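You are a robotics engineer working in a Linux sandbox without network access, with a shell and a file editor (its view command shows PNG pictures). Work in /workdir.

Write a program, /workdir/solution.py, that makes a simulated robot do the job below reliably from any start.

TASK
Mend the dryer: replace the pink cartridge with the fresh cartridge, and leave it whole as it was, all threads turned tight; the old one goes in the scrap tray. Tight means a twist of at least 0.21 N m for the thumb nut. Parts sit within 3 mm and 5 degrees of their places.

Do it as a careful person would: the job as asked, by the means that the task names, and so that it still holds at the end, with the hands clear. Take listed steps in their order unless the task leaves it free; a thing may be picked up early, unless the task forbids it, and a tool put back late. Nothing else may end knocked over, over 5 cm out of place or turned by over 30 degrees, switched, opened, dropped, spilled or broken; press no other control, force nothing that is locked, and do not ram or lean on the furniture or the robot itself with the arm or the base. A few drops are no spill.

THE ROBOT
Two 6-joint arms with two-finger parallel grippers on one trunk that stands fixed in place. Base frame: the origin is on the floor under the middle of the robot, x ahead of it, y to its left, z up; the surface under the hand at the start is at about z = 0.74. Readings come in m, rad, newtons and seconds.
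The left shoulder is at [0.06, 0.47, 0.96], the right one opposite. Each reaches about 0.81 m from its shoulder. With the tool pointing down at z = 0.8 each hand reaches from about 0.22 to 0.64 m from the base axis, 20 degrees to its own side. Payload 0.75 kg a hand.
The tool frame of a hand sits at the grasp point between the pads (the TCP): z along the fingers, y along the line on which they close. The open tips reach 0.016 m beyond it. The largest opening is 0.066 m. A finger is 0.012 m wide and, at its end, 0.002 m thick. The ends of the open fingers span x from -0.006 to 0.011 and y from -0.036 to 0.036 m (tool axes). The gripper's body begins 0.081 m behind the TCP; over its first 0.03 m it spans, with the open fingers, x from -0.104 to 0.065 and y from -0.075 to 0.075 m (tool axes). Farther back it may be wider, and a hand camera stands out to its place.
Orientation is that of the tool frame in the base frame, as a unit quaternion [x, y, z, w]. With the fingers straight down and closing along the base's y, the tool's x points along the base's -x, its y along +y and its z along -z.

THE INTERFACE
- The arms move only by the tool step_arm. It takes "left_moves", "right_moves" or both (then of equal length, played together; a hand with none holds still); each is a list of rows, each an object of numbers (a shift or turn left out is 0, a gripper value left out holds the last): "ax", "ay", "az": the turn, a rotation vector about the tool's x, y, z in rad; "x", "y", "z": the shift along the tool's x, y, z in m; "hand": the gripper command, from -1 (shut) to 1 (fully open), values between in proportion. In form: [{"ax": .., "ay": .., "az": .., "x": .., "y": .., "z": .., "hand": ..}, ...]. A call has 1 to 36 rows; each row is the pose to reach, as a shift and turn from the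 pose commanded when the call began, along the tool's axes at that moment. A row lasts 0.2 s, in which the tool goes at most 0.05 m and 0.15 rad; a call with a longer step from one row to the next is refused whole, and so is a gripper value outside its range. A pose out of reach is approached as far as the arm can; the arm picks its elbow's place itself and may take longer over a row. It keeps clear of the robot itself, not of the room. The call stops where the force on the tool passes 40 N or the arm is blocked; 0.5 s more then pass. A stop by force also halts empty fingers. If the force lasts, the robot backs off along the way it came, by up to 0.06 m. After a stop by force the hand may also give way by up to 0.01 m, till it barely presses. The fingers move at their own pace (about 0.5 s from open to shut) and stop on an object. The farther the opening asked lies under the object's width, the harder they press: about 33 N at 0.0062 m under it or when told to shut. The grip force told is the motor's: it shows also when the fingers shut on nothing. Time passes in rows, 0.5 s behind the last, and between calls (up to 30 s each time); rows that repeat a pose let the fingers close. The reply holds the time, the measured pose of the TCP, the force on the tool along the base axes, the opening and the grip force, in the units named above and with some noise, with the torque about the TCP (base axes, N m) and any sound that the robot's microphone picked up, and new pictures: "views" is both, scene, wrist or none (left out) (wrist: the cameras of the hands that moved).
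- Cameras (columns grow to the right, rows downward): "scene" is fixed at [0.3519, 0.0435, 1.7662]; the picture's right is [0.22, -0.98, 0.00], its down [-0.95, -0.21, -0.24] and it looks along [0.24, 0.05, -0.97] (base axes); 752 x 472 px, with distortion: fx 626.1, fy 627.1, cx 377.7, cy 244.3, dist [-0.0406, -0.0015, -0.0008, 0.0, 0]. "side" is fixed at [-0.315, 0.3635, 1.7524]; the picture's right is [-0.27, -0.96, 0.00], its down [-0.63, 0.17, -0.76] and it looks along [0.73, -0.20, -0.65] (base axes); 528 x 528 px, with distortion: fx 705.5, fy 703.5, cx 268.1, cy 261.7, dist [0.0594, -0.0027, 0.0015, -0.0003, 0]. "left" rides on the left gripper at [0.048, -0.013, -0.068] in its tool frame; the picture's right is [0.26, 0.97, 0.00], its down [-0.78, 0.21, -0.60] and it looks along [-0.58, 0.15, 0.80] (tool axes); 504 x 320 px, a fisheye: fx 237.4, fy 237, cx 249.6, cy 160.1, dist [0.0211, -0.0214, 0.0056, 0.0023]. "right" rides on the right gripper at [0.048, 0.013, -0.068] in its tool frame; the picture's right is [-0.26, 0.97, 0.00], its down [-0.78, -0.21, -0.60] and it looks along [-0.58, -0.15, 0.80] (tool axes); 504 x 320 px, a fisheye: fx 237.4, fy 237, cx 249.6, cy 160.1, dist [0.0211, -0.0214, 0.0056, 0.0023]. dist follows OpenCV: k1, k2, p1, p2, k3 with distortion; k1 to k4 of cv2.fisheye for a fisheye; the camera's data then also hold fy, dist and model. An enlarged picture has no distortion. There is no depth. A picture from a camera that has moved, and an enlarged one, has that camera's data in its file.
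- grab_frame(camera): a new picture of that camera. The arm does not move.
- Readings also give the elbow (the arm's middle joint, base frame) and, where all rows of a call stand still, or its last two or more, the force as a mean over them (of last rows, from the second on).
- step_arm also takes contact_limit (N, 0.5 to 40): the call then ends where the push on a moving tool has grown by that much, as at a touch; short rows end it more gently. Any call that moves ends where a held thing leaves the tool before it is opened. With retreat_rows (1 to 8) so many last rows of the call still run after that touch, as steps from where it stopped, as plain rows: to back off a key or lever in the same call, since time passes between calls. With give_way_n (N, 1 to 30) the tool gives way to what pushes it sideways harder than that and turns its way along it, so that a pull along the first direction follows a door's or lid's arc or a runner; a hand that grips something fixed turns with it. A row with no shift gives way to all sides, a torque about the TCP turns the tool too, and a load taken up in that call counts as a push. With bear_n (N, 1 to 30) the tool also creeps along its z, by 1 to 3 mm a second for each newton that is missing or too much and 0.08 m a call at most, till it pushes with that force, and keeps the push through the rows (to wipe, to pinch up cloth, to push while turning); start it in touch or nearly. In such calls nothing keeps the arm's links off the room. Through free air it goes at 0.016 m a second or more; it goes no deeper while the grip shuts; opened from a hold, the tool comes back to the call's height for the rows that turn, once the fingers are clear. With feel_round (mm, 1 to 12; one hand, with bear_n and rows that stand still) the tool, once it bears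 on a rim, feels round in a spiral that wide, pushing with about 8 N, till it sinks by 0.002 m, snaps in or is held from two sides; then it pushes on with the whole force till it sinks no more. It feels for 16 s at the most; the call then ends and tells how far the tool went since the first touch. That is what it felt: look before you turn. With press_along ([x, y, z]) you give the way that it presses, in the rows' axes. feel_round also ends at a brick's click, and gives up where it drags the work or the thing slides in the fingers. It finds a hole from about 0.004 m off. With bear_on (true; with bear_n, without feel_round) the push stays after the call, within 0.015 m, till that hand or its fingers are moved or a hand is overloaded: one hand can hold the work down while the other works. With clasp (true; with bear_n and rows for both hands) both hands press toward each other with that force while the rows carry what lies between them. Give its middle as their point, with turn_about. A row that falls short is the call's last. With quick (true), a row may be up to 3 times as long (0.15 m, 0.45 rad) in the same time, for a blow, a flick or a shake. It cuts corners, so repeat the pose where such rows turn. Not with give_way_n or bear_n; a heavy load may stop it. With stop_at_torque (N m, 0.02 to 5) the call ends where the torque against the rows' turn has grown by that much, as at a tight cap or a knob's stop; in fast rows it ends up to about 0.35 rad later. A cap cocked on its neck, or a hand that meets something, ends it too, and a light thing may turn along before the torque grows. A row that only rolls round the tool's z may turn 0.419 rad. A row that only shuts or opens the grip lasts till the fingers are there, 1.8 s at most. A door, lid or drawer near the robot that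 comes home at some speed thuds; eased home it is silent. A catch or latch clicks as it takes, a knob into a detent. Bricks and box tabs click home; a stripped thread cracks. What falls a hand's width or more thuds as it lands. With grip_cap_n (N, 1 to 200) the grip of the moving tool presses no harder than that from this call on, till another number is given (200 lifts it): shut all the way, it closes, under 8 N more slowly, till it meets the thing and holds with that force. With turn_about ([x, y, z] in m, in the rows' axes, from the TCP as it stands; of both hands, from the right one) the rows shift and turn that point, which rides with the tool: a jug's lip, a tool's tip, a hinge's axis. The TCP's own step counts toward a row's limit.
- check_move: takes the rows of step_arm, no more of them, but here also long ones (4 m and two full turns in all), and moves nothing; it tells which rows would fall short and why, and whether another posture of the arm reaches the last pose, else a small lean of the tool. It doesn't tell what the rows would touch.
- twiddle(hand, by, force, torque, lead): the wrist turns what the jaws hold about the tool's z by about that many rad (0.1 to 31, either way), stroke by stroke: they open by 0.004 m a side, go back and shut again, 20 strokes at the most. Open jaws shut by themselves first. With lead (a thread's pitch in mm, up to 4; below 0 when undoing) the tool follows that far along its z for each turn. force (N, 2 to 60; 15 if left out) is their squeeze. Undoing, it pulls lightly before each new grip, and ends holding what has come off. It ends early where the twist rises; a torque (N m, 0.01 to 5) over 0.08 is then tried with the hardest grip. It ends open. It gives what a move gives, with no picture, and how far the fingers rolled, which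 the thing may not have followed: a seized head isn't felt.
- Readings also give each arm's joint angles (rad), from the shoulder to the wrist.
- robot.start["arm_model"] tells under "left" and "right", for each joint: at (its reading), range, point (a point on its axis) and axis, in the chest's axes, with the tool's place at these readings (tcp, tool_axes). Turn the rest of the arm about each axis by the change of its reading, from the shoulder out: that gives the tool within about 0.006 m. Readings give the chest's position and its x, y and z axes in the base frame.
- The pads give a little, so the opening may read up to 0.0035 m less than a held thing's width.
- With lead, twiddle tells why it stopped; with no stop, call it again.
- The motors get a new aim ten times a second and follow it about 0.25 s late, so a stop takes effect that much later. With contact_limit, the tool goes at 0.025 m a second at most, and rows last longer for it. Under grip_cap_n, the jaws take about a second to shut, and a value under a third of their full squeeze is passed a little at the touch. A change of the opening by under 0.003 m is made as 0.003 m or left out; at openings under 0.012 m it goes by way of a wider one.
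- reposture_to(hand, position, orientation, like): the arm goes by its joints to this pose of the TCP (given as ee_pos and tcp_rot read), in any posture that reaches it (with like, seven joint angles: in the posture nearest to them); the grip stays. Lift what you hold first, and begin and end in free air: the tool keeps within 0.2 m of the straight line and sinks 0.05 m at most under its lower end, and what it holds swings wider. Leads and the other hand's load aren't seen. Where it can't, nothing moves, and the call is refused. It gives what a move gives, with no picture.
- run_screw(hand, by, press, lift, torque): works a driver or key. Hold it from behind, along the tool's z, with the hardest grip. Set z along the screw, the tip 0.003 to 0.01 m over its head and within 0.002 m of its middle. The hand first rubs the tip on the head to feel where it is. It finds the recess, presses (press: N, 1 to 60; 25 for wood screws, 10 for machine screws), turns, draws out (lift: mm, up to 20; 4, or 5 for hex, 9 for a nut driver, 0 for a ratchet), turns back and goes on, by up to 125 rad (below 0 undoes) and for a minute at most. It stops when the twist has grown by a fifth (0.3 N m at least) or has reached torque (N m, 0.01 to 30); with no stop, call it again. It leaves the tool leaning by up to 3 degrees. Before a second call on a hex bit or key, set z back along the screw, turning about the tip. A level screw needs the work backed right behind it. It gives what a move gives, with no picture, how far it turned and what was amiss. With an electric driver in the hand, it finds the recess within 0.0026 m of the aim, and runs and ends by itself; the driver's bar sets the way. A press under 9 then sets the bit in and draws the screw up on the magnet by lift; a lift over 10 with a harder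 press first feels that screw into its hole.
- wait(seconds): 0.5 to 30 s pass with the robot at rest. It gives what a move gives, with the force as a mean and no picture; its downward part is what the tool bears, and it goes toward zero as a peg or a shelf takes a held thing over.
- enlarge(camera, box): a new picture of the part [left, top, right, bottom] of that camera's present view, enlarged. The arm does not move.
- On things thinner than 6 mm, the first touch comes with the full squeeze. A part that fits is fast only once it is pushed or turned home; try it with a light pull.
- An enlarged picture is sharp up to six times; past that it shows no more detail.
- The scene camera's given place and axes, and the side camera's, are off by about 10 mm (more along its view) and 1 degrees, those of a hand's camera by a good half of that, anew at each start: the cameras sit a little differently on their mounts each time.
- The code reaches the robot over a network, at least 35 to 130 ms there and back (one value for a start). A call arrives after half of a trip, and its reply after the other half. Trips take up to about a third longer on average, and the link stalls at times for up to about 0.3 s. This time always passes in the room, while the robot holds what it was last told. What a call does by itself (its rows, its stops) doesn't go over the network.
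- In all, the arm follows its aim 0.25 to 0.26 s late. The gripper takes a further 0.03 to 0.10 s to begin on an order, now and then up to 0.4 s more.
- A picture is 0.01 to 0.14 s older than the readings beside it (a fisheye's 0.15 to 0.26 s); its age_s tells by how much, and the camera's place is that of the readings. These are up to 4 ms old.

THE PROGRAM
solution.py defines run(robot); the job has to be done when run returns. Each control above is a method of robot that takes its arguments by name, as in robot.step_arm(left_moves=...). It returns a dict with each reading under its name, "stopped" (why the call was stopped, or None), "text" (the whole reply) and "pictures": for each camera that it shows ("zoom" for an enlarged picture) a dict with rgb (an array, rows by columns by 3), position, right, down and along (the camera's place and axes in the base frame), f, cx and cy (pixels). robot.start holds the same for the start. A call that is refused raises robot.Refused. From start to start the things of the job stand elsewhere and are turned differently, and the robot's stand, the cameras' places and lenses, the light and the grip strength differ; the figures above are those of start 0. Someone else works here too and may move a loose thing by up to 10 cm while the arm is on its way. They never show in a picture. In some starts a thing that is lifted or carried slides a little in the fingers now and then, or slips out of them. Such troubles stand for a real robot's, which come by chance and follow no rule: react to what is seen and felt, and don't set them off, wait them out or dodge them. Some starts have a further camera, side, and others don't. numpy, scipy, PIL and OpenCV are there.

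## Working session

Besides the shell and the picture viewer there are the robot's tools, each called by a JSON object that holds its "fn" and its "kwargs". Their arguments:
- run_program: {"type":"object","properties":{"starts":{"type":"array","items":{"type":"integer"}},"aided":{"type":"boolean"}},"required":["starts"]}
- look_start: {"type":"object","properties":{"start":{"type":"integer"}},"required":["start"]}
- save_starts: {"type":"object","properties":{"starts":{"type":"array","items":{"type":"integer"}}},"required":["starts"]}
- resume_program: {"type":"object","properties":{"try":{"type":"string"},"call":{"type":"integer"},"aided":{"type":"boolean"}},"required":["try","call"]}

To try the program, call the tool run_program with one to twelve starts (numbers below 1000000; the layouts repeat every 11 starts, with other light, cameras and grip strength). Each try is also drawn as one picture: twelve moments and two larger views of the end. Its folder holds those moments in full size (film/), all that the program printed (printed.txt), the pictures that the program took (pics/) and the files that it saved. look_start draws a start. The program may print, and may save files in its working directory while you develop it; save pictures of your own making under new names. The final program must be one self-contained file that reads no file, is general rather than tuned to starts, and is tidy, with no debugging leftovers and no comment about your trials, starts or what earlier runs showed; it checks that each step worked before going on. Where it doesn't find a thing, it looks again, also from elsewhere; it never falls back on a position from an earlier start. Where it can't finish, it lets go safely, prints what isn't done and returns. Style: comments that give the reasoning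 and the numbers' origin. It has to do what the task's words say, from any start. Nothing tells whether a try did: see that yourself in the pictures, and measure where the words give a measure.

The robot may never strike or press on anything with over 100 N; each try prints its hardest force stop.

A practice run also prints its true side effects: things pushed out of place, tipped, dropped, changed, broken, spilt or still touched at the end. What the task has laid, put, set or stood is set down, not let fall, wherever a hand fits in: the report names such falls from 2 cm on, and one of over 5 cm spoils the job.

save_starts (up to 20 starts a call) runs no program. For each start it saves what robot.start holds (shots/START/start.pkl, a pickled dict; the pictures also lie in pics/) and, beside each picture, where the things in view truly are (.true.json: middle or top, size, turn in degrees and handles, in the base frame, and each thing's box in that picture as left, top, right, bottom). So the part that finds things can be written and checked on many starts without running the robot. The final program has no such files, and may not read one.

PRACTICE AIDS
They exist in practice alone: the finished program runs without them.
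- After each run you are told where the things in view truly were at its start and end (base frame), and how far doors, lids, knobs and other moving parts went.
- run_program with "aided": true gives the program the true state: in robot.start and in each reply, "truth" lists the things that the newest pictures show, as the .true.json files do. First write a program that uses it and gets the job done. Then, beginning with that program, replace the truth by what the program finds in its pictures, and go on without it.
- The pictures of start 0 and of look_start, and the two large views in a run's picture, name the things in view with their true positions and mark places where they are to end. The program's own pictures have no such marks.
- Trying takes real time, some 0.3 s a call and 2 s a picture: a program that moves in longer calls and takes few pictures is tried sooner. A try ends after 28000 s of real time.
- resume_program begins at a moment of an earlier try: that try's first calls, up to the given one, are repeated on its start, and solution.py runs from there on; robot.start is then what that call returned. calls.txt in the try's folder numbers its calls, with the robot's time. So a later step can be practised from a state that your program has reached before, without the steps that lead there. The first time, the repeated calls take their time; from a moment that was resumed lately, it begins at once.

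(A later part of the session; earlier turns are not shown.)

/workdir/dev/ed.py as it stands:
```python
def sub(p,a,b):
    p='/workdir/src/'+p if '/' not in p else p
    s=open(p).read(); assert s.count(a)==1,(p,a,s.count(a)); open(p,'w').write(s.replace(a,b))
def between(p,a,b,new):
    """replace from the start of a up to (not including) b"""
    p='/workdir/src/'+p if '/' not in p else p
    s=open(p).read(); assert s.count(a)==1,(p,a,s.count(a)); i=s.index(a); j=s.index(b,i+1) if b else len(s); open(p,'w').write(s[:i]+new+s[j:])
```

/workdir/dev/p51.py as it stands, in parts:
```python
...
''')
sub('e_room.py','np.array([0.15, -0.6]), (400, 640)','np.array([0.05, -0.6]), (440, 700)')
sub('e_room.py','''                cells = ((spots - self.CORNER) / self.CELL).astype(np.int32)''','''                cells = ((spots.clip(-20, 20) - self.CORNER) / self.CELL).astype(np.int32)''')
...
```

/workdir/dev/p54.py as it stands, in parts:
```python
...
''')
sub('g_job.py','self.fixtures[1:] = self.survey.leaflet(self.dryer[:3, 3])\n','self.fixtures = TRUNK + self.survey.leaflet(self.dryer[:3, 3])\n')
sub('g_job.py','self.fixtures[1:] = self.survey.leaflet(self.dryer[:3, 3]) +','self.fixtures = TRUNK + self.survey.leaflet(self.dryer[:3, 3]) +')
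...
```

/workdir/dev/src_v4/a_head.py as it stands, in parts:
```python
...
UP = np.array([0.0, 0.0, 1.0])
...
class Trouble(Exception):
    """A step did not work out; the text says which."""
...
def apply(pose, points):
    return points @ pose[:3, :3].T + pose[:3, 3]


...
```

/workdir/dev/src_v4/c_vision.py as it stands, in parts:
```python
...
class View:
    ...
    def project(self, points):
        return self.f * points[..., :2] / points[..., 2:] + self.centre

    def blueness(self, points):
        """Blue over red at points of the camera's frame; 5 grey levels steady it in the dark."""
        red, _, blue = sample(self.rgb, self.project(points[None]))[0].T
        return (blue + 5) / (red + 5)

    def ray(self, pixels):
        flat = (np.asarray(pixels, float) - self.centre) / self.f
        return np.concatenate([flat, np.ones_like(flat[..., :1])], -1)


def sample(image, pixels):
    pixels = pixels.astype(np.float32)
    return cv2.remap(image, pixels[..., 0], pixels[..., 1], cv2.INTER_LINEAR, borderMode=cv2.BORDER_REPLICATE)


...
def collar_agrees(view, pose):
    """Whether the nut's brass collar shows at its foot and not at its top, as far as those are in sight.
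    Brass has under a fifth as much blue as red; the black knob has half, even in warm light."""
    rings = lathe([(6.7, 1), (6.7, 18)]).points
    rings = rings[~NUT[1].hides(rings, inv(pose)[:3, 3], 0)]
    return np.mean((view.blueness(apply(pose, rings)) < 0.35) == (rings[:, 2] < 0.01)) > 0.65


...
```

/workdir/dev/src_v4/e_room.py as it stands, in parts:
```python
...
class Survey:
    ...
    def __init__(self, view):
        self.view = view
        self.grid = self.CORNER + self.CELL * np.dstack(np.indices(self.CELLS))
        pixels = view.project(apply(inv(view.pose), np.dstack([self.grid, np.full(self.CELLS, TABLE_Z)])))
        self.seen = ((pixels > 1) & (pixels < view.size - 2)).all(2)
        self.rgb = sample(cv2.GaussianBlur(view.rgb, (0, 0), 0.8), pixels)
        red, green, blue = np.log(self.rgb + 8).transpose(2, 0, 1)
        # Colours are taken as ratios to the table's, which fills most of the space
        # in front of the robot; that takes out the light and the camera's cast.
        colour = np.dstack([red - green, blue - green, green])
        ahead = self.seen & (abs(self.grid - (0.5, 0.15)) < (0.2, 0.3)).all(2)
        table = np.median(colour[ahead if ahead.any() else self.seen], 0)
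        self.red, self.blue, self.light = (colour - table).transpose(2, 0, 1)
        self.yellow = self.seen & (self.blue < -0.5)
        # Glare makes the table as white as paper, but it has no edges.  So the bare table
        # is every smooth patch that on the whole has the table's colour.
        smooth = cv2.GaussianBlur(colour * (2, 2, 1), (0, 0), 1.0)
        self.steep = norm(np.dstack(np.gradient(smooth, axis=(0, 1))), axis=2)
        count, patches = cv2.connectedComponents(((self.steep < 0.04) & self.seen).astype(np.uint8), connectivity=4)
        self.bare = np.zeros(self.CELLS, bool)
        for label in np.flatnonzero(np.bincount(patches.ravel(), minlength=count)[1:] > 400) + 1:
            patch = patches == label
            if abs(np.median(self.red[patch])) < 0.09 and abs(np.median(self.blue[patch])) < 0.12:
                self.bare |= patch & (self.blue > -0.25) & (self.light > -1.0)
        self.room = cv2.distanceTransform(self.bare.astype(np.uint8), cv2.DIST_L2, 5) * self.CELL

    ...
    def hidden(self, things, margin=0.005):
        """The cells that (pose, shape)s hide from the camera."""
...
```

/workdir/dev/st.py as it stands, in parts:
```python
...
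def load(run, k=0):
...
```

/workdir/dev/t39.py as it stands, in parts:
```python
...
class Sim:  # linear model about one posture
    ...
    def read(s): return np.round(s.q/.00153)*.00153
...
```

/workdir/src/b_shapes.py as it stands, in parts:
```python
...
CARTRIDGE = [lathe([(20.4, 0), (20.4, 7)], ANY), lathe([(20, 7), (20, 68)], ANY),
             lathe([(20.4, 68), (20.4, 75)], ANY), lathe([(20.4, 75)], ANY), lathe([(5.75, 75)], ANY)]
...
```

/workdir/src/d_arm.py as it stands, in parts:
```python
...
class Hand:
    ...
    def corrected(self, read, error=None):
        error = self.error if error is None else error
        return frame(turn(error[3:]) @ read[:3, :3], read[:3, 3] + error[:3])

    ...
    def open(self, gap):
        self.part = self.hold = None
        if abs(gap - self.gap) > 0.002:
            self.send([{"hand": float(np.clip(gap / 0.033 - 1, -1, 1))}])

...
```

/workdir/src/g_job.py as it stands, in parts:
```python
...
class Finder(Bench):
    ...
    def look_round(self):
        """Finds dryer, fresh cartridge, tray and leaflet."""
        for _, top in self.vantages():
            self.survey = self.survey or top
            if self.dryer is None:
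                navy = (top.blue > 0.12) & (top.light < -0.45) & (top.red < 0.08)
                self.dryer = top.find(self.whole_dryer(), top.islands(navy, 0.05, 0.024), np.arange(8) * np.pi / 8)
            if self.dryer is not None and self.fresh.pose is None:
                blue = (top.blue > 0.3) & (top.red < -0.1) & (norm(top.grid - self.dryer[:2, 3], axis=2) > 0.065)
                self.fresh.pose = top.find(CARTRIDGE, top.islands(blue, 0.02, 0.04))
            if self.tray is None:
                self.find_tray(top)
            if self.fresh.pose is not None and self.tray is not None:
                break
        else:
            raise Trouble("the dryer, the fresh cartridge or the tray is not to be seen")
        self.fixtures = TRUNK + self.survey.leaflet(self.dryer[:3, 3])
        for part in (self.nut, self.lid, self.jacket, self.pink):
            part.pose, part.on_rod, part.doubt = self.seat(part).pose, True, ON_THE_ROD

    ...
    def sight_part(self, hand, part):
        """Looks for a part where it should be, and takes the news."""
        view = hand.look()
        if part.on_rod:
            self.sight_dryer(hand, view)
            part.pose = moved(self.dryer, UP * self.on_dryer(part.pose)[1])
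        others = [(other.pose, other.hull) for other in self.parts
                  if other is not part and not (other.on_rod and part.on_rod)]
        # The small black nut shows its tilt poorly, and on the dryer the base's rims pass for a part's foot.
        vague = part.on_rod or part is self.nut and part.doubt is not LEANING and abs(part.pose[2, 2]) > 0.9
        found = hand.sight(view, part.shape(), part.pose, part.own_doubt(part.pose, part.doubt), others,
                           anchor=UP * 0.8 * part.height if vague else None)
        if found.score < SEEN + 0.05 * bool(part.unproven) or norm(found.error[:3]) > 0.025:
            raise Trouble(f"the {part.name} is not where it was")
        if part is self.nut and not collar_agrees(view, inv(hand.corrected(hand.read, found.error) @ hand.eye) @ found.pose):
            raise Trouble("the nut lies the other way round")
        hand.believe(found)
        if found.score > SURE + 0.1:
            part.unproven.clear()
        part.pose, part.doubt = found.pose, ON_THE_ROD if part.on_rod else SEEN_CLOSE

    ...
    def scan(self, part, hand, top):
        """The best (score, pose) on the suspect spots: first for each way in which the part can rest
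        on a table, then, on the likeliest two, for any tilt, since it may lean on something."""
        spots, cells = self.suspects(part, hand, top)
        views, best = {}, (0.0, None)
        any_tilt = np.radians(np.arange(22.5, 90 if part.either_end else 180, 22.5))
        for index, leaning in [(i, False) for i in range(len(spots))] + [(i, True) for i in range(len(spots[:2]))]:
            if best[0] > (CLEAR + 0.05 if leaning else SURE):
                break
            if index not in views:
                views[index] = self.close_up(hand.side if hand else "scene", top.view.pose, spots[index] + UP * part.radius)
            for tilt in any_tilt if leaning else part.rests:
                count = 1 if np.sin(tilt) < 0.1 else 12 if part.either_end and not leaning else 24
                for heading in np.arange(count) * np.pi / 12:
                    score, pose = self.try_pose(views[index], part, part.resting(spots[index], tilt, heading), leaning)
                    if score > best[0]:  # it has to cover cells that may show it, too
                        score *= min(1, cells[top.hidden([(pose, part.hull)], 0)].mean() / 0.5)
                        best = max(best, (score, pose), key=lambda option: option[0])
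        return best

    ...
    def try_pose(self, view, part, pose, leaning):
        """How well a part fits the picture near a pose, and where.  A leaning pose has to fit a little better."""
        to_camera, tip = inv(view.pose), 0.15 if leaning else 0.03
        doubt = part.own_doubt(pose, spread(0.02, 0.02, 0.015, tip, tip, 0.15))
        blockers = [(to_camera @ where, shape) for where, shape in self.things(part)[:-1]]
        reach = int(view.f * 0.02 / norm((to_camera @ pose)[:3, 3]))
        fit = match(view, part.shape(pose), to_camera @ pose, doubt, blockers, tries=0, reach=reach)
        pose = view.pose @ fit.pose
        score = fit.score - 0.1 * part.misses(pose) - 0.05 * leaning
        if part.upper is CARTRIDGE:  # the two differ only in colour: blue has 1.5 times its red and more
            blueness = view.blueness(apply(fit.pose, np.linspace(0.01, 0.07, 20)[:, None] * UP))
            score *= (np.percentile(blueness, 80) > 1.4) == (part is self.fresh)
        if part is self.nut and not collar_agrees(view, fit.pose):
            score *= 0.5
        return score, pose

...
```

```bash
cd /workdir && ls dev | head -150; cat dev/mk.sh dev/foot.py dev/ed.py dev/o.py dev/r.py; ls
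```

```text
base.py
bundle.py
cal.py
cart.pkl
drop.py
e1.py
e10.py
e11.pkl
e11.py
e12.pkl
e12.py
e13.py
e2.py
e20.py
e3.py
e4.py
e5.py
e6.py
e7.py
e8.py
e9.py
ed.py
fing.pkl
fit0.py
fl.py
foot.py
hand0.py
held.pkl
j.py
jack.pkl
jl.py
joint.py
joints.pkl
kin.py
lib.py
lid.pkl
m.py
mk.sh
mos.py
nut.pkl
nutcol.pkl
o.py
o1.txt
o2.txt
p40.py
p41.py
p42.py
p43.py
p48.py
p51.py
p54.py
p55.py
p56.py
p58.py
r.py
rec.py
replay.py
roll.pkl
src_v1
src_v2
src_v3
src_v4
st.py
t1.py
t10.py
t11.py
t12.py
t13.py
t14.py
t15.py
t16.py
t17.py
t18.py
t19.py
t2.py
t20.py
t21.py
t22.py
t23.py
t24.py
t3.py
t30.py
t31.py
t32.py
t33.py
t34.py
t35.py
t36.py
t37.py
t38.py
t39.py
t4.py
t41.py
t42.py
t43.py
t44.py
t45.py
t46.py
t47.py
t48.py
t49.py
t5.py
t50.py
t52.py
t53.py
t57.py
t59.py
t6.py
t60.py
t61.py
t62.py
t63.py
t64.py
t65.py
t66.py
t67.py
t68.py
t7.py
t8.py
t9.py
tip0.pkl
tip1.pkl
tools.py
z.py
#!/bin/sh
# mk.sh [extra.py]: development build;  mk.sh final: the clean program
cd /workdir; if [ "$1" = final ]; then cat src/[a-z]_*.py > solution.py; else cat src/[a-z]_*.py dev/foot.py ${1:+dev/$1} > solution.py; fi; python3 -m py_compile solution.py


# ================= development only
import pickle, sys, time, os, traceback
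np.set_printoptions(precision=2, suppress=True, linewidth=190)
class Rec:
    def __init__(s, robot):
        s.r = robot; s.start = robot.start; s.Refused = robot.Refused; s.n = 0; s.log = []; s.truth = {}; s.clock = 0
        s._add('start', {}, robot.start)
    def _add(s, name, kw, rep):
        d = {k: v for k, v in rep.items() if k != 'pictures'}
        d['pictures'] = {c: {k: v for k, v in p.items() if k != 'rgb'} for c, p in rep.get('pictures', {}).items()}
        s.log.append(dict(n=s.n, name=name, kw=kw, rep=d, tag='')); s.clock = rep.get('clock', s.clock)
        if rep.get('stopped'): print('   [%d] STOP' % s.n, rep['stopped'])
        for k in rep:
            if 'sound' in k and rep[k]: print('   [%d] SOUND' % s.n, rep[k])
    def __getattr__(s, name):
        f = getattr(s.r, name)
        def g(**kw):
            s.n += 1; rep = f(**kw); s._add(name, kw, rep); return rep
        return g
REC = JOB = None
def _draw(view, shape, pose, blockers, label):
    if not hasattr(view, 'dbg'):
        view.dbg = np.ascontiguousarray((255 * (view.rgb / 255) ** .7).astype(np.uint8)); view.name = 'dbg/%03d.jpg' % REC.n; view.k = 0
        cv2.putText(view.dbg, str(REC.n), (440, 14), 0, .5, (255, 255, 0), 1)
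    rim = outline(view, shape, pose, blockers)
    if len(rim.points):
        px = view.project(apply(pose, rim.points)); o, m = edges_across(view, px, rim, 4)
        for q, w in zip(px, (m * np.exp(-.5 * o ** 2)).max(1)):
            cv2.circle(view.dbg, tuple(np.round(q * 8).astype(int)), 7, (0, 255, 0) if w > .3 else (255, 0, 0), -1, cv2.LINE_AA, 3)
    view.k += 1; cv2.putText(view.dbg, label, (4, 14 * view.k), 0, .45, (0, 0, 0), 1); cv2.imwrite(view.name, view.dbg[..., ::-1])
def _name(shape):
    for n, s in (('nut', NUT), ('lid', LID), ('jacket', JACKET), ('cart', CARTRIDGE), ('tray', TRAY)):
        if shape[0] is s[0]: return n
    return 'base' if shape is BASE else 'fingers' if len(shape) == 2 else 'dryer'
FITS = []
_match = match
def match(view, shape, expected, doubt, blockers=(), **k):
    f = _match(view, shape, expected, doubt, blockers, **k)
    if k.get('tries', 8):
        d = untwist(inv(expected) @ f.pose); d = np.r_[(f.pose - expected)[:3, 3] * 1000, np.degrees(angle_between(f.pose[:3, 2], expected[:3, 2]))]
        print('      [%d] fit %s %.2f' % (REC.n, _name(shape), f.score), d.round(1)); _draw(view, shape, f.pose, blockers, '%s %.2f' % (_name(shape), f.score))
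        FITS.append(dict(n=REC.n, name=_name(shape), pose=f.pose, score=f.score, expected=expected, doubt=doubt, held=len(blockers) == 1, bl=[(p, [(q.points, q.opaque) for q in s]) for p, s in blockers]))
    return f
_try = Job.try_pose; _best = {}
def try_pose(self, view, part, pose, leaning):
    s, p = _try(self, view, part, pose, leaning); n = view.__dict__.setdefault('n', REC.n)
    if s > _best.get(n, (-9,))[0]:
        _best[n] = (s, p, view, part)
    return s, p
Job.try_pose = try_pose
def _flush(j, part):
    for n, (s, p, view, part) in _best.items():
        print('      [%d] spot %s %.2f' % (n, part.name, s), (part.middle(p) * 1e3).round(0), 'tilt %.0f' % np.degrees(angle_between(p[:3, 2], UP)))
        k, REC.n = REC.n, n; _draw(view, part.shape(p), inv(view.pose) @ p, [], '%s %.2f' % (part.name, s)); REC.n = k
    _best.clear()
    return '%s %s tilt %.0f %s' % (j.place_of(part).kind, (part.middle() * 1e3).round(0), np.degrees(angle_between(part.pose[:3, 2], UP)), 'LEANING' * (part.doubt is LEANING))
def _fmt(a):
    if isinstance(a, Hand): return a.side[0].upper()
    if isinstance(a, Part): return a.name.split()[0]
    if isinstance(a, Leg): return 'Leg(%.2f %s %s)' % (a.cost, _fmt(a.grip), _fmt(a.place))
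    if isinstance(a, Grip): return '%s lean %.0f' % (a.hand.side, np.degrees(a.lean))
    if isinstance(a, Place): return a.kind + _fmt(a.pose)
    if isinstance(a, np.ndarray): return str((a[:3, 3] * 1000).round(1) if a.shape == (4, 4) else (a * 1000).round(1) if a.ndim == 1 else '')
    if isinstance(a, float): return '%.4f' % a
    if isinstance(a, (list, View)): return ''
    return str(a)
def _wrap(cls, name, after=None, before=False):
    f = getattr(cls, name, None)
    if f is None: return
    def g(self, *a, **k):
        if before: print('[%d t%.0f] %s' % (REC.n, REC.clock, name), *map(_fmt, a), flush=True)
        t = time.process_time(); r = f(self, *a, **k)
        if after: print('    [%d] %s ->' % (REC.n, name), _fmt(r), after(self, *a), '(%.0fs)' % (time.process_time() - t) if time.process_time() - t > 3 else '', flush=True)
        return r
    setattr(cls, name, g)
def _foot(j, h, *a):
    if not h.part: return 'tcp', ((h.pose[:3, 3] - j.dryer[:3, 3]) * 1000).round(1).tolist()
    P = h.pose @ h.hold; return 'foot %s tilt %s' % (((P[:3, 3] - j.dryer[:3, 3]) * 1000).round(1), np.degrees(P[:2, 2]).round(1))
for n in ('bring', 'pick', 'set_down', 'mount', 'search', 'unscrew', 'tighten', 'get_clear'): _wrap(Job, n, before=True)
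_wrap(Job, 'plan', lambda j, *a: ''); _wrap(Job, 'secure', lambda j, *a: ''); _wrap(Job, 'search', _flush); _wrap(Job, 'tighten', lambda j, *a: j.twist); _wrap(Job, 'tray_has_moved', lambda j: '')
_wrap(Job, 'sight_hold', lambda j, h, v: 'pinch %s tilt %s gap %.1f' % ((apply(h.hold, UP * h.part.grip) * 1000).round(1), np.degrees(h.hold[:2, 2]).round(1), h.gap * 1000))
_wrap(Job, 'sight_part', lambda j, h, p, *a: '%s %s tilt %.1f err %s' % (_fmt(p), ((p.pose[:3, 3] - j.dryer[:3, 3]) * 1000).round(1), np.degrees(angle_between(p.pose[:3, 2], UP)), (h.error * [1e3, 1e3, 1e3, 57.3, 57.3, 57.3]).round(1)))
_wrap(Job, 'sight_dryer', lambda j, h, v: 'err %s' % (h.error * [1e3, 1e3, 1e3, 57.3, 57.3, 57.3]).round(2))
STEPS = []
_creep = Hand.creep
def creep(self, shift, point, pressing=False):
    a = apply(self.pose, point); _creep(self, shift, point, pressing); d = apply(self.pose, point) - a
    STEPS.append((shift, d))
Hand.creep = creep
_lower = Job.lower
def lower(self, hand, goal, stride):
    STEPS.clear(); return _lower(self, hand, goal, stride)
Job.lower = lower
_wrap(Job, 'lower', lambda j, h, *a: _foot(j, h) + ' dz ' + ' '.join('%.1f' % (-d[2] * 1e3) for s, d in STEPS) + ' lat ' + ' '.join('%.1f' % (norm(s[:2]) / .7 * 1e3) for s, d in STEPS))
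for n in ('line_up', 'comes_away', 'sight_both'): _wrap(Job, n, _foot)
_run = run
def run(robot):
    global REC, JOB
    REC = Rec(robot); out = sys.stdout; sys.stdout = open('out.txt', 'w'); os.makedirs('dbg', exist_ok=True)
    init = Job.__init__
    def grab(self, r):
        global JOB
        JOB = self; init(self, r)
    Job.__init__ = grab
    bring = Job.bring
    def saving(self, part, goal):
        rs = self.robot; self.robot = self.left.robot = self.right.robot = None; sv = self.survey
        state = dict(parts=[(p.pose, p.on_rod, p.doubt) for p in self.parts], dryer=self.dryer, tray=self.tray, scene=self.scene, fixtures=[p.points for p in self.fixtures], foreign=np.packbits(self.foreign), clutter=np.packbits(self.clutter), covered=np.packbits(self.covered),
                     hands=[{k: getattr(h, k) for k in ('command', 'eye', 'eye_known', 'error', 'fixes')} for h in (self.left, self.right)], start=REC.start)
        self.robot = self.left.robot = self.right.robot = rs
        pickle.dump(state, open('state_%d.pkl' % REC.n, 'wb'))
        if not os.path.exists('survey.pkl'): pickle.dump(dict(rgb=sv.view.rgb.astype(np.uint8), f=sv.view.f, cx=sv.view.centre[0], cy=sv.view.centre[1], position=sv.view.pose[:3, 3], right=sv.view.pose[:3, 0], down=sv.view.pose[:3, 1], along=sv.view.pose[:3, 2]), open('survey.pkl', 'wb'))
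        return bring(self, part, goal)
    Job.bring = saving
    try: (globals().get('main') or _run)(REC)
    except Exception: print(traceback.format_exc()); print('CRASH')
    finally:
        pickle.dump(REC.log, open('log.pkl', 'wb')); pickle.dump(FITS, open('fits.pkl', 'wb')); JOB and _best and _flush(JOB, JOB.nut); print('cpu %.0f' % time.process_time()); sys.stdout.flush(); sys.stdout = out
        print(''.join([l for l in open('out.txt') if not l.startswith((' ', '['))][-9:]))
def restore(robot, run, n):
    st = pickle.load(open('/workdir/runs/%s/state_%d.pkl' % (run, n), 'rb'))
    now = robot.step_arm(left_moves=[dict(x=0.)], right_moves=[dict(x=0.)])
    robot.start = st['start']; j = Job(robot)
    j.survey = Survey(View(pickle.load(open('/workdir/runs/%s/survey.pkl' % run, 'rb'))))
    for p, v in zip(j.parts, st['parts']): p.pose, p.on_rod = v[:2]; p.doubt = ON_THE_ROD if p.on_rod else SEEN_FROM_AFAR
    j.dryer, j.tray, j.fixtures = st['dryer'], st['tray'], [Piece(p * 1000) for p in st['fixtures']]
    j.foreign, j.clutter, j.covered = (np.unpackbits(st[k]).reshape(Survey.CELLS) > 0 for k in ('foreign', 'clutter', 'covered'))
    j.scene = j.survey.view.pose
    if 'offset' in st:
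        j.scene = j.survey.view.pose = moved(j.scene, st['offset'] * (1, 1, 0)); j.survey = Survey(j.survey.view)
        if j.dryer[0, 1] < 0: j.dryer = j.dryer @ standing(np.zeros(3), np.pi)
    for h, d in zip((j.left, j.right), st['hands']): h.__dict__.update(d); h.take_readings(now)
    return j
def sub(p,a,b):
    p='/workdir/src/'+p if '/' not in p else p
    s=open(p).read(); assert s.count(a)==1,(p,a,s.count(a)); open(p,'w').write(s.replace(a,b))
def between(p,a,b,new):
    """replace from the start of a up to (not including) b"""
    p='/workdir/src/'+p if '/' not in p else p
    s=open(p).read(); assert s.count(a)==1,(p,a,s.count(a)); i=s.index(a); j=s.index(b,i+1) if b else len(s); open(p,'w').write(s[:i]+new+s[j:])
import sys,re
run,a,b=sys.argv[1],int(sys.argv[2]),int(sys.argv[3]); n=0; fit=''
for l in open('/workdir/runs/%s/out.txt'%run):
    m=re.search(r'\[(\d+)[\] ]',l)
    if m: n=int(m.group(1))
    if not a<=n<=b: continue
    l=re.sub(r' +',' ',l.strip()).replace('[ ','[').replace(' ]',']').replace(' -> None','').replace(' -> True','+').replace(' -> False','-')
    m=re.match(r'\[\d+\] fit (\w+) (\S+)',l)
    if m and len(sys.argv)<5: fit+=' '+m.group(2); continue
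    if 'sight_dryer+' in l and len(sys.argv)<5: continue
    print(l[:230]+(' {%s}'%fit.strip() if fit else '')); fit=''
# recovery digest: r.py run...
import sys,re,glob
for run in sorted(sum([glob.glob('/workdir/runs/%s*'%a) for a in sys.argv[1:]],[])):
    print('==',run[14:]); on=False; spots=[]
    for l in open(run+'/out.txt'):
        l=re.sub(r' +',' ',l.strip()).replace('[ ','[').replace(' ]',']').replace(' -> None','').replace('. ',' ').replace('.]',']')
        if 'DROP' in l or 'Trying' in l or 'While' in l or 'Not done' in l or 'Error' in l or 'STOP' in l and 'torque grew' not in l:
            on=True
            if 'slipped out' not in l: print(l[:130])
        elif ' bring ' in l: on=False
        elif on and ' spot ' in l: spots.append(re.search(r' (-?\d\.\d\d) ',l).group(1))
        elif on and re.search(r'\] search ->|\] search (rod|table|tray|fallen)|TRUE|plan ->|secure -> False',l): print(' ',l[:110], ' '.join(spots)); spots=[]
__pycache__
dev
pics
runs
shots
solution.py
src
start0
```

```bash
cd /workdir && cat dev/p56.py dev/p58.py; ls runs | tail -20; cat dev/t66.py dev/t67.py dev/t68.py dev/t65.py
```

```text
from ed import *
between('f_plan.py','    def stopover(self','    def tumble(self','''    def stopover(self, part, grips):
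        """A leg to a spot of bare table from which the part can go on to where it belongs, or else
        to one that is at least 50 mm nearer to that; None if there is neither."""
        targets, through, nearer = self.targets(part), [], []
        for spot, price in itertools.islice(self.free_spots(part), 60):
            place = Place("table", standing(spot))
            there = self.leg(part, grips, [place])
            gain = np.subtract(*norm((np.array([part.middle(), spot]) - targets[0].pose[:3, 3])[:, :2], axis=1))
            if there and (onward := self.direct(part, place, targets)):
                through.append(there._replace(cost=there.cost + onward.cost + 4 * price))
            elif there and gain > 0.05:
                nearer.append(there._replace(cost=there.cost - 30 * gain))
            if len(through) == 3:
                break
        return min(through or nearer, key=lambda leg: leg.cost, default=None)

''')
from ed import *
s=open('/workdir/dev/src_v4/f_plan.py').read(); old=s[s.index('    def stopover(self'):s.index('    def tumble(self')]
between('f_plan.py','    def stopover(self','    def tumble(self',old)
029_start3
029_start7
029_start9
030_start3
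030_start4
030_start6
030_start8
031_start0
032_start14
032_start15
032_start17
032_start18
032_start19
032_start20
032_start21
032_start22
032_start23
032_start24
032_start27
032_start33
from t65 import *
r='/workdir/runs/032_start23'; Fs=pickle.load(open(r+'/fits.pkl','rb')); Z={e['n']:f for e,f in zooms(r)}
ims=[]
for n in (350,358):
    C=[F for F in Fs if F['n']==n and F['name']=='cart'][0]; B=[F for F in Fs if F['n']==n and F['name']=='base'][0]; v=View(loadpic(Z[n]))
    im=draw(v,BASE,B['pose'],blk(B),z=3.0,gamma=1); im=draw(v,CARTRIDGE,C['pose'],blk(C),img=im,z=3.0); ims.append(im[150*3:400*3,150*3:370*3])
    print(n,'foot in base',(inv(B['pose'])@C['pose'])[:3,3]*1e3)
    o=best(B,Z[n]); print([ (round(x.score,3),((inv(x.pose)@C['pose'])[:3,3]*1e3).round(1).tolist()) for x in o[::8]])
    outs=[]
    for k in range(40):
        st=C['pose']@twist(np.random.default_rng(k).normal(size=6)*[.002,.002,.002,.03,.03,0]); outs.append(snap(v,CARTRIDGE,st,blk(C),C['pose'],WEAK))
    outs.sort(key=lambda x:-x.score); print([ (round(x.score,3),((inv(B['pose'])@x.pose)[:3,3]*1e3).round(1).tolist()) for x in outs[::6]])
Image.fromarray(np.hstack(ims)).save('/workdir/pics/m.png')
from t65 import *
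def snap2(view, shape, pose, blockers, expected, doubt, widths):
    import inspect
    return SN(view, shape, pose, blockers, expected, doubt, widths)
src=open('/workdir/src/c_vision.py').read(); src=src[src.index('def snap('):src.index('def collar')].replace('def snap(view, shape, pose, blockers, expected, doubt)','def SN(view, shape, pose, blockers, expected, doubt, widths)').replace('(8, 4, 2, 1, 0.7)','widths'); exec(src)
r='/workdir/runs/032_start23'; Fs=pickle.load(open(r+'/fits.pkl','rb')); Z={e['n']:f for e,f in zooms(r)}
ims=[]
for n in (288,350):
    C=[F for F in Fs if F['n']==n and F['name']=='cart'][0]; B=[F for F in Fs if F['n']==n and F['name']=='base'][0]; v=View(loadpic(Z[n]))
    outs=[]
    for k in range(150):
        st=B['pose']@frame(None,UP*.024)@twist(np.random.default_rng(k).normal(size=6)*[.001,.001,.002,.035,.035,0.003])@frame(None,-UP*.024); outs.append(SN(v,BASE,st,blk(B),B['pose'],WEAK,(2,1,.7)))
    outs.sort(key=lambda x:-x.score); print([ (float(round(x.score,3)),((inv(x.pose)@C['pose'])[:3,3]*1e3).round(1).tolist()) for x in outs[:60:6]])
    im=draw(v,BASE,outs[0].pose,blk(B),z=3.0,gamma=1); ims.append(im[150*3:400*3,150*3:370*3])
Image.fromarray(np.hstack(ims)).save('/workdir/pics/m.png')
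import os
from t65 import *
import copy
src=open('/workdir/src/c_vision.py').read(); src=src[src.index('def snap('):src.index('def collar')].replace('def snap(view, shape, pose, blockers, expected, doubt)','def SN(view, shape, pose, blockers, expected, doubt, widths)').replace('(8, 4, 2, 1, 0.7)','widths'); exec(src)
def cutb(sel):
    b=copy.deepcopy(BASE[0]); b.cut=sel(b.points); return [b]+BASE[1:]
CUT=cutb(lambda p:(p[:,2]<.01)&(p[:,1]<0))
ROD=[lathe([(4,31),(4,50)],ANY)]; ROD[0].cut[24:]=True
def truth(F,v):
    B=blk(F); out=[]
    for a,b in itertools.product(np.linspace(-.04,.04,7),repeat=2):
        st=F['pose']@frame(None,UP*.024)@twist([0,0,0,a,b,0])@frame(None,-UP*.024)
        out.append(SN(v,CUT,st,B,F['pose'],WEAK,(3,1.5,.7)))
    return max(out,key=lambda x:x.score)
if __name__=='__main__':
  res=[]
  runs=[os.path.basename(r) for a in ('021','025','026','027','032') for r in sorted(glob.glob('/workdir/runs/%s_*'%a))]
  for run in runs[int(sys.argv[1])::2]:
    for name,seq in mounts(run):
        if not seq: continue
        F,f=seq[0]; v=View(loadpic(f)); T=truth(F,v); G=dict(F,pose=T.pose)
        a=SN(v,BASE[:5]+ROD,T.pose,blk(F),T.pose,WEAK,(3,1.5,.7,.7)); b=SN(v,CUT[:5]+ROD,T.pose,blk(F),T.pose,WEAK,(3,1.5,.7,.7))
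        res.append(dict(run=run,name=name,n=F['n'],T=T.pose,sc=T.score,was=tipd(G,F['pose']),exp=tipd(G,F['expected']),a=tipd(G,a.pose),b=tipd(G,b.pose),eye=inv(T.pose)[:3,3]*1e3))
  pickle.dump(res,open('tip%s.pkl'%sys.argv[1],'wb'))
from t64 import *
np.set_printoptions(precision=1,suppress=True,linewidth=200)
WEAK=spread(.01,.01,.01,.06,.06,.06)
def best(F,f,span=0.04,n=7):
    v=View(loadpic(f)); B=blk(F); out=[]
    for a,b in itertools.product(np.linspace(-span,span,n),repeat=2):
        st=F['pose']@frame(None,UP*.024)@twist([0,0,0,a,b,0])@frame(None,-UP*.024)
        out.append(snap(v,BASE,st,B,F['pose'],WEAK))
    out.sort(key=lambda x:-x.score); return out
def tipd(F,p): return (apply(inv(F['pose'])@p,UP*.146)-UP*.146)[:2]*1e3
if __name__=='__main__':
  ims=[]
  for run,k in (('032_start23',0),('032_start23',3),('021_start4',0),('021_start4',1),('026_start7',0),('021_start0',2),('032_start15',0),('032_start33',3)):
    name,seq=mounts(run)[k]; print(run,name)
    for i,(F,f) in enumerate(seq[:4]):
        o=best(F,f); alt=next((x for x in o if norm(tipd(F,x.pose)-tipd(F,o[0].pose))>1),o[-1])
        print('  ',F['n'],'was %.2f'%F['score'],'exp',tipd(F,F['expected']),'best %.3f'%o[0].score,tipd(F,o[0].pose),'alt %.3f'%alt.score,tipd(F,alt.pose),'prior tilt %.2f'%np.degrees(np.sqrt(F['doubt'][3,3])))
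        if i==0: ims.append(crop(F,f,o[0].pose))
  Image.fromarray(np.vstack([np.hstack(ims[:4]),np.hstack(ims[4:])])).save('/workdir/pics/m.png')
```

```bash
cd /workdir && cp -r src dev/src_v5 && cat > dev/p60.py <<'EOF'
from ed import *
between('c_vision.py','    def blueness(self','    def ray(self','''    def warmth(self, points):
        """Red less blue at points of the camera's frame, as a share of the picture's brightness."""
        red, _, blue = sample(self.rgb, self.project(points[None]))[0].T
        return (red - blue) / (np.median(self.rgb[::4, ::4, 1]) + 30)

''')
sub('c_vision.py','Brass has under a fifth as much blue as red; the black knob has half, even in warm light."""','Brass has a warmth of 0.3 and more; the black knob stays under 0.15, even in warm light."""')
sub('c_vision.py','(view.blueness(apply(pose, rings)) < 0.35)','(view.warmth(apply(pose, rings)) > 0.22)')
sub('g_job.py','''        if part is self.nut and not collar_agrees(view, inv(hand.corrected(hand.read, found.error) @ hand.eye) @ found.pose):
            raise Trouble("the nut lies the other way round")
''','''        if part is self.nut and part.unproven and not part.on_rod:
            if not collar_agrees(view, inv(hand.corrected(hand.read, found.error) @ hand.eye) @ found.pose):
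                raise Trouble("the nut lies the other way round")
''')
sub('g_job.py','''        if part.upper is CARTRIDGE:  # the two differ only in colour: blue has 1.5 times its red and more
            blueness = view.blueness(apply(fit.pose, np.linspace(0.01, 0.07, 20)[:, None] * UP))
            score *= (np.percentile(blueness, 80) > 1.4) == (part is self.fresh)
''','')
sub('g_job.py','''                        score *= min(1, cells[top.hidden([(pose, part.hull)], 0)].mean() / 0.5)
''','''                        under = top.hidden([(pose, part.hull)], 0)
                        score *= min(1, cells[under].mean() / 0.5)
                        if part.upper is CARTRIDGE:  # the two differ only in colour, and their caps not even in that
                            own, other = (top.azure, top.pink) if part is self.fresh else (top.pink, top.azure)
                            score *= own[under].sum() >= other[under].sum()
''')
sub('g_job.py','''                blue = (top.blue > 0.3) & (top.red < -0.1) & (norm(top.grid - self.dryer[:2, 3], axis=2) > 0.065)
''','''                blue = top.azure & (norm(top.grid - self.dryer[:2, 3], axis=2) > 0.065)
''')
sub('e_room.py','''        self.yellow = self.seen & (self.blue < -0.5)
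''','''        self.yellow = self.seen & (self.blue < -0.5)
        self.azure, self.pink = (self.blue > 0.3) & (self.red < -0.1), (self.red > 0.35) & (self.blue > -0.3)
''')
EOF
cd dev && python3 p60.py && cd .. && grep -n "STOP\|Trying\|Not done\|While" runs/032_start27/out.txt | head; cat dev/j.py dev/fl.py dev/st.py
```

```text
32:Trying again: the nut lies the other way round
108:Trying again: the fingers did not close on the fresh cartridge
114:Trying again: no hand can take the fresh cartridge where it has to go
120:Trying again: no hand can take the fresh cartridge where it has to go
126:Trying again: no hand can take the fresh cartridge where it has to go
132:Trying again: no hand can take the fresh cartridge where it has to go
138:Trying again: no hand can take the fresh cartridge where it has to go
144:Trying again: no hand can take the fresh cartridge where it has to go
150:Trying again: no hand can take the fresh cartridge where it has to go
156:Trying again: no hand can take the fresh cartridge where it has to go
import pickle,sys,numpy as np
np.set_printoptions(precision=3,suppress=True,linewidth=200)
L=pickle.load(open('/workdir/runs/%s/log.pkl'%sys.argv[1],'rb'))
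for e in L[int(sys.argv[2]):int(sys.argv[3])+1]:
    r=e['rep']; s='right' if 'right_moves' in e['kw'] else 'left'
    if s+'_joint angles' in r: print(e['n'],e['name'][:5],np.delete(r[s+'_joint angles'],2),np.array(r[s+'_ee_pos'])*1e3,[l for l in r.get('text','').split('\n') if 'short' in l or 'reach' in l][:1])
# fl.py run a b: readings per call
from tools import *
import sys
from scipy.spatial.transform import Rotation
for e in loadlog('/workdir/runs/'+sys.argv[1]):
    if int(sys.argv[2])<=e['n']<=int(sys.argv[3]) and e['name']=='step_arm':
        s='left' if 'left_moves' in e['kw'] else 'right'; r=e['rep']; rows=e['kw'][s+'_moves']; R=Rotation.from_quat(r[s+'_tcp_rot']).as_matrix()
        print(e['n'],s[0],len(rows),{k:round(v*1e3,1) for k,v in rows[-1].items() if k in('x','y','z','hand')},(np.array(r[s+'_ee_pos'])*1e3).round(1),'F',r[s+'_ft_force'],'gap %.1f'%(r[s+'_finger_gap']*1e3),'xz %.2f yz %.2f'%(R[2,0],R[2,1]),'STOP'*bool(r['stopped']))
from lib import *
def load(run, k=0):
    r='/workdir/runs/'+run; st=pickle.load(open(sorted(glob.glob(r+'/state_*.pkl'),key=lambda f:int(f.split('_')[-1][:-4]))[k],'rb'))
    class R: start=st['start']
    j=Job(R); j.survey=Survey(View(pickle.load(open(r+'/survey.pkl','rb')))); j.dryer,j.tray=st['dryer'],st['tray']
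    s0=pickle.load(open(sorted(glob.glob(r+'/state_*.pkl'),key=lambda f:int(f.split('_')[-1][:-4]))[0],'rb'))
    for p,v in zip(j.parts,s0['parts']): p.pose,p.on_rod=v[:2]
    Z=[f for e,f in zooms(r) if e['kw']['camera']=='scene']
    j.overview=lambda: View(loadpic(Z[1]),j.survey.view.pose); j.map_room()
    for p,v in zip(j.parts,st['parts']): p.pose,p.on_rod=v[:2]
    for h,d in zip(j.hands,st['hands']): h.__dict__.update(d)
    return j
def go(j,part,goal):
    s=''; t=time.time()
    for k in range(6):
        if j.place_of(part).kind==goal: break
        try: leg=j.plan(part,goal)
        except Trouble as e: s+=' FAIL'; break
        part.pose=leg.place.pose; part.on_rod=leg.place.kind=='rod'; tilt=np.degrees(angle_between(part.pose[:3,2],UP))
        s+=' %s%.0f c%.1f %s%s;'%(leg.grip.hand.side[0],np.degrees(leg.grip.lean),leg.cost,leg.place.kind if leg.place.kind!='fallen' else '%.0fdeg'%tilt,'' if part.on_rod else str((part.pose[:2,3]*100).round().astype(int)))
        if leg.place.kind=='fallen':
            rest=0 if tilt<80 else min(part.rests,key=lambda r:abs(r-np.radians(tilt))); part.pose=part.resting(np.r_[part.middle()[:2],TABLE_Z],rest,np.arctan2(part.pose[1,2],part.pose[0,2]))
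    return s+' %.0fs'%(time.time()-t)
RUNS='021_start0 021_start1 021_start2 025_start3 021_start4 021_start5 021_start6 025_start7 025_start8 026_start9 025_start10'.split()
if __name__=='__main__':
  for i in map(int,sys.argv[1:]):
    j=load(RUNS[i]); print(i,*[part.name[:3]+go(j,part,goal) for part,goal in ((j.nut,'table'),(j.lid,'table'),(j.jacket,'table'),(j.pink,'tray'),(j.fresh,'rod'))],flush=True)
```

```bash
cd /workdir && sed -n 95,112p runs/032_start27/out.txt | cut -c1-200; cd dev; python3 - <<'EOF'
import re
L=open('/workdir/runs/032_start27/out.txt').read().split('\n')
print([l for l in L[98:108] if 'pick' in l])
EOF
python3 j.py 032_start27 292 335
```

```text
      [206] fit cart 0.60 [-0.1 -0.   0.   0.1]
    [206] sight_hold -> True pinch [ 3.   0.  13.8] tilt [-8.7 -0.2] gap 39.1 
    [211] lower -> True foot [ -75.4 -209.7   17. ] tilt [ 0.7 -0.7] dz  lat  
    [217] lower -> False foot [ -71.7 -213.2    3.1] tilt [-0. -0.] dz 6.2 6.5 1.0 0.2 0.0 0.0 lat 3.4 1.3 1.6 1.0 1.5 1.7 
      [222] fit cart 0.54 [ 0.8 -1.  -0.2  1. ]
    [222] sight_part -> None pink [ -71.6 -213.6    4. ] tilt 0.0 err [ 1.   0.8  0.3 -2.2  0.4  0.9] 
[222 t376] bring fresh rod
    [222] plan -> Leg(5.72 left lean 45 table[440. 160. 740.])  (8s)
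[222 t376] pick fresh left lean 45
      [225] fit cart 0.63 [-3.8 -4.3  7.2  0.7]
    [225] sight_part -> None fresh [129.2 -63.8  -0.1] tilt 0.0 err [-0.1  5.6  5.3 -1.9 -0.8  1.7] 
      [236] fit cart 0.60 [0.3 0.1 0.4 0.4]
    [236] sight_part -> None fresh [129.2 -63.8  -0.1] tilt 0.0 err [-0.6  6.1  5.3 -2.2 -0.8  1.7] 
Trying again: the fingers did not close on the fresh cartridge
[244 t420] get_clear L fresh
[246 t423] get_clear R fresh
[246 t423] search fresh
      [250] spot fresh cartridge 0.63 [736.  81. 730.] tilt 89
['[222 t376] pick fresh left lean 45']
```

```bash
cd /workdir/dev && cat > t70.py <<'EOF'
import pickle,glob,numpy as np,os
for r in sorted(glob.glob('/workdir/runs/02[1-9]_*')+glob.glob('/workdir/runs/03*_*')):
    if not os.path.exists(r+'/log.pkl'): continue
    L=pickle.load(open(r+'/log.pkl','rb'))
    out=[]
    for s in ('left','right'):
        J=np.array([[e['n'],*np.delete(e['rep'][s+'_joint angles'],2)] for e in L if s+'_joint angles' in e['rep']])
        out.append('%s sh %.2f@%d el %.2f@%d fa %.2f@%d wr %.2f@%d'%(s[0],J[:,2].max(),J[J[:,2].argmax(),0],J[:,3].min(),J[J[:,3].argmin(),0],abs(J[:,4]).max(),J[abs(J[:,4]).argmax(),0],J[:,5].min(),J[J[:,5].argmin(),0]))
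    print(r[14:].ljust(12),*out)
EOF
python3 t70.py
```

```text
021_start0   l sh 1.16@277 el 0.44@593 fa 0.83@285 wr 0.63@398 r sh 0.97@255 el 0.70@222 fa 0.39@223 wr 0.86@255
021_start1   l sh 1.01@235 el 0.65@282 fa 0.84@254 wr 0.58@368 r sh 0.53@0 el 0.88@0 fa 0.01@10 wr 1.58@7
021_start2   l sh 1.14@255 el 0.61@245 fa 0.77@246 wr 0.62@283 r sh 0.89@237 el 0.83@0 fa 0.10@203 wr 0.74@210
021_start4   l sh 1.06@191 el 0.52@191 fa 0.07@191 wr 0.53@103 r sh -0.07@0 el 1.73@0 fa 0.01@48 wr 1.49@0
021_start5   l sh 1.23@286 el 0.62@293 fa 1.12@281 wr 0.62@161 r sh 0.59@0 el 0.77@1 fa 0.02@6 wr 1.58@10
021_start6   l sh 1.09@279 el 0.58@281 fa 0.52@198 wr 0.53@128 r sh 0.61@0 el 0.73@0 fa 0.02@25 wr 1.57@13
022_start2   l sh 0.85@137 el 0.56@137 fa 0.02@211 wr 1.57@121 r sh 0.56@0 el 0.83@0 fa 0.00@0 wr 1.77@1
023_start2   l sh 0.85@105 el 0.56@105 fa 0.02@211 wr 1.57@121 r sh 0.56@0 el 0.83@0 fa 0.00@0 wr 1.77@1
024_start2   l sh 0.95@76 el 0.32@76 fa 0.02@388 wr 0.81@630 r sh 0.56@0 el 0.83@0 fa 0.00@256 wr 1.77@1
024_start5   l sh 0.94@172 el 0.38@52 fa 0.02@388 wr 0.85@435 r sh 0.59@4 el 0.77@8 fa 0.00@0 wr 1.80@0
025_start10  l sh 1.13@230 el 0.55@230 fa 0.11@237 wr 0.62@141 r sh 0.68@0 el 0.62@0 fa 0.02@2 wr 1.57@26
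025_start3   l sh 1.05@379 el 0.61@148 fa 0.06@119 wr 0.52@329 r sh -0.19@47 el 1.75@31 fa 0.01@2 wr 1.50@0
025_start7   l sh 1.02@193 el 0.63@193 fa 0.15@139 wr 0.62@350 r sh 0.61@0 el 0.74@1 fa 0.02@96 wr 1.58@14
025_start8   l sh 1.24@237 el 0.37@237 fa 0.12@138 wr 0.56@136 r sh 0.63@0 el 0.71@0 fa 0.01@2 wr 1.58@6
025_start9   l sh 1.22@254 el 0.33@254 fa 1.51@308 wr 0.40@246 r sh 0.60@0 el 0.76@0 fa 0.01@7 wr 1.57@6
026_start1   l sh 1.16@275 el 0.32@512 fa 1.47@596 wr 0.31@565 r sh 0.96@426 el 0.78@425 fa 0.55@442 wr 0.89@427
026_start3   l sh 1.07@398 el 0.77@273 fa 0.06@154 wr 0.52@338 r sh -0.19@47 el 1.75@32 fa 0.01@2 wr 1.50@0
026_start7   l sh 0.99@174 el 0.67@174 fa 0.14@127 wr 0.63@328 r sh 0.61@0 el 0.74@1 fa 0.02@67 wr 1.58@2
026_start9   l sh 1.05@250 el 0.42@284 fa 0.13@222 wr 0.64@97 r sh 1.00@165 el 0.76@0 fa 1.07@180 wr 0.79@180
027_start11  l sh 1.16@282 el 0.42@499 fa 0.83@302 wr 0.74@374 r sh 1.06@260 el 0.60@248 fa 0.41@235 wr 0.90@240
027_start12  l sh 1.01@256 el 0.43@120 fa 0.99@286 wr 0.52@285 r sh 0.48@0 el 0.96@0 fa 0.02@6 wr 1.57@13
027_start13  l sh 1.13@279 el 0.54@383 fa 0.83@302 wr 0.72@107 r sh 0.88@257 el 0.74@0 fa 0.45@229 wr 0.73@261
027_start16  l sh 1.23@300 el 0.47@313 fa 1.12@293 wr 0.52@258 r sh 0.57@0 el 0.81@0 fa 0.02@2 wr 1.58@2
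028_start10  l sh 0.94@136 el 1.11@179 fa 0.64@135 wr 0.67@103 r sh 0.68@0 el 0.62@0 fa 0.01@2 wr 1.57@47
028_start3   l sh 1.06@85 el 0.73@82 fa 1.07@127 wr 0.46@151 r sh -0.20@35 el 1.76@22 fa 0.01@11 wr 1.50@0
028_start7   l sh 0.70@114 el 0.99@129 fa 0.13@101 wr 0.80@99 r sh 0.61@0 el 0.74@1 fa 0.02@101 wr 1.58@6
028_start9   l sh 0.51@126 el 1.35@131 fa 0.13@110 wr 0.65@108 r sh 0.60@0 el 0.76@0 fa 0.01@11 wr 1.57@10
029_start10  l sh 1.12@344 el 0.47@393 fa 1.12@157 wr 0.67@462 r sh 1.17@589 el 0.37@500 fa 0.68@592 wr 1.29@553
029_start3   l sh 1.07@432 el 0.43@282 fa 1.14@624 wr 0.28@562 r sh -0.19@50 el 1.75@43 fa 0.01@2 wr 1.50@0
029_start7   l sh 1.08@235 el 0.57@277 fa 1.53@162 wr 0.50@153 r sh 0.61@0 el 0.74@1 fa 0.02@58 wr 1.58@26
029_start9   l sh 1.10@167 el 0.36@285 fa 1.71@543 wr 0.50@649 r sh 0.60@0 el 0.76@0 fa 0.01@552 wr 1.57@43
030_start3   l sh 1.09@188 el 0.34@177 fa 0.98@162 wr 0.80@282 r sh -0.19@47 el 1.75@32 fa 0.01@2 wr 1.50@0
030_start4   l sh 1.16@247 el 0.29@247 fa 0.05@121 wr 0.63@135 r sh -0.07@0 el 1.73@0 fa 0.01@2 wr 1.49@0
030_start6   l sh 1.10@308 el 0.53@312 fa 1.50@696 wr 0.44@270 r sh 0.61@0 el 0.73@0 fa 0.02@10 wr 1.57@4
030_start8   l sh 1.24@271 el 0.30@252 fa 1.50@425 wr 0.67@605 r sh 0.63@0 el 0.71@0 fa 0.01@2 wr 1.58@17
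031_start0   l sh 0.09@0 el 1.45@0 fa 0.00@0 wr 1.62@0 r sh 0.44@0 el 0.84@0 fa 0.00@0 wr 1.88@0
032_start14  l sh 1.08@94 el 0.75@152 fa 0.08@132 wr 0.51@330 r sh 0.78@0 el 0.42@0 fa 0.02@52 wr 1.58@4
032_start15  l sh 1.17@203 el 0.27@196 fa 0.07@164 wr 0.49@107 r sh 0.87@1 el 0.26@0 fa 0.01@2 wr 1.58@32
032_start17  l sh 1.09@244 el 0.57@249 fa 0.47@208 wr 0.55@361 r sh 0.56@0 el 0.82@0 fa 0.01@34 wr 1.58@15
032_start18  l sh 1.04@212 el 0.62@200 fa 0.14@140 wr 0.62@338 r sh 0.88@0 el 0.24@0 fa 0.01@2 wr 1.57@10
032_start19  l sh 1.12@585 el 0.46@585 fa 0.76@434 wr 0.56@334 r sh 0.76@0 el 0.48@0 fa 3.06@419 wr -1.59@265
032_start20  l sh 1.07@195 el 0.44@189 fa 0.15@93 wr 0.58@383 r sh 0.68@0 el 0.62@0 fa 0.02@43 wr 1.58@2
032_start21  l sh 0.98@224 el 0.70@175 fa 1.43@530 wr 0.49@478 r sh 0.80@0 el 0.40@0 fa 3.06@361 wr -1.59@112
032_start22  l sh 1.16@445 el 0.36@803 fa 1.71@183 wr 0.55@708 r sh 1.17@415 el 0.24@374 fa 3.06@665 wr -1.60@664
032_start23  l sh 1.01@230 el 0.42@117 fa 0.52@474 wr 0.51@152 r sh 0.43@0 el 1.03@0 fa 0.01@2 wr 1.57@2
032_start24  l sh 0.94@75 el 0.46@24 fa 0.99@75 wr 0.49@74 r sh 0.63@563 el 0.94@0 fa 3.06@509 wr -1.60@287
032_start27  l sh 1.25@239 el 0.36@219 fa 0.76@223 wr 0.69@179 r sh 0.53@0 el 0.88@0 fa 0.01@18 wr 1.58@2
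032_start33  l sh 1.15@299 el 0.60@483 fa 0.81@305 wr 0.63@398 r sh 1.02@272 el 0.73@259 fa 0.39@244 wr 0.89@278
```

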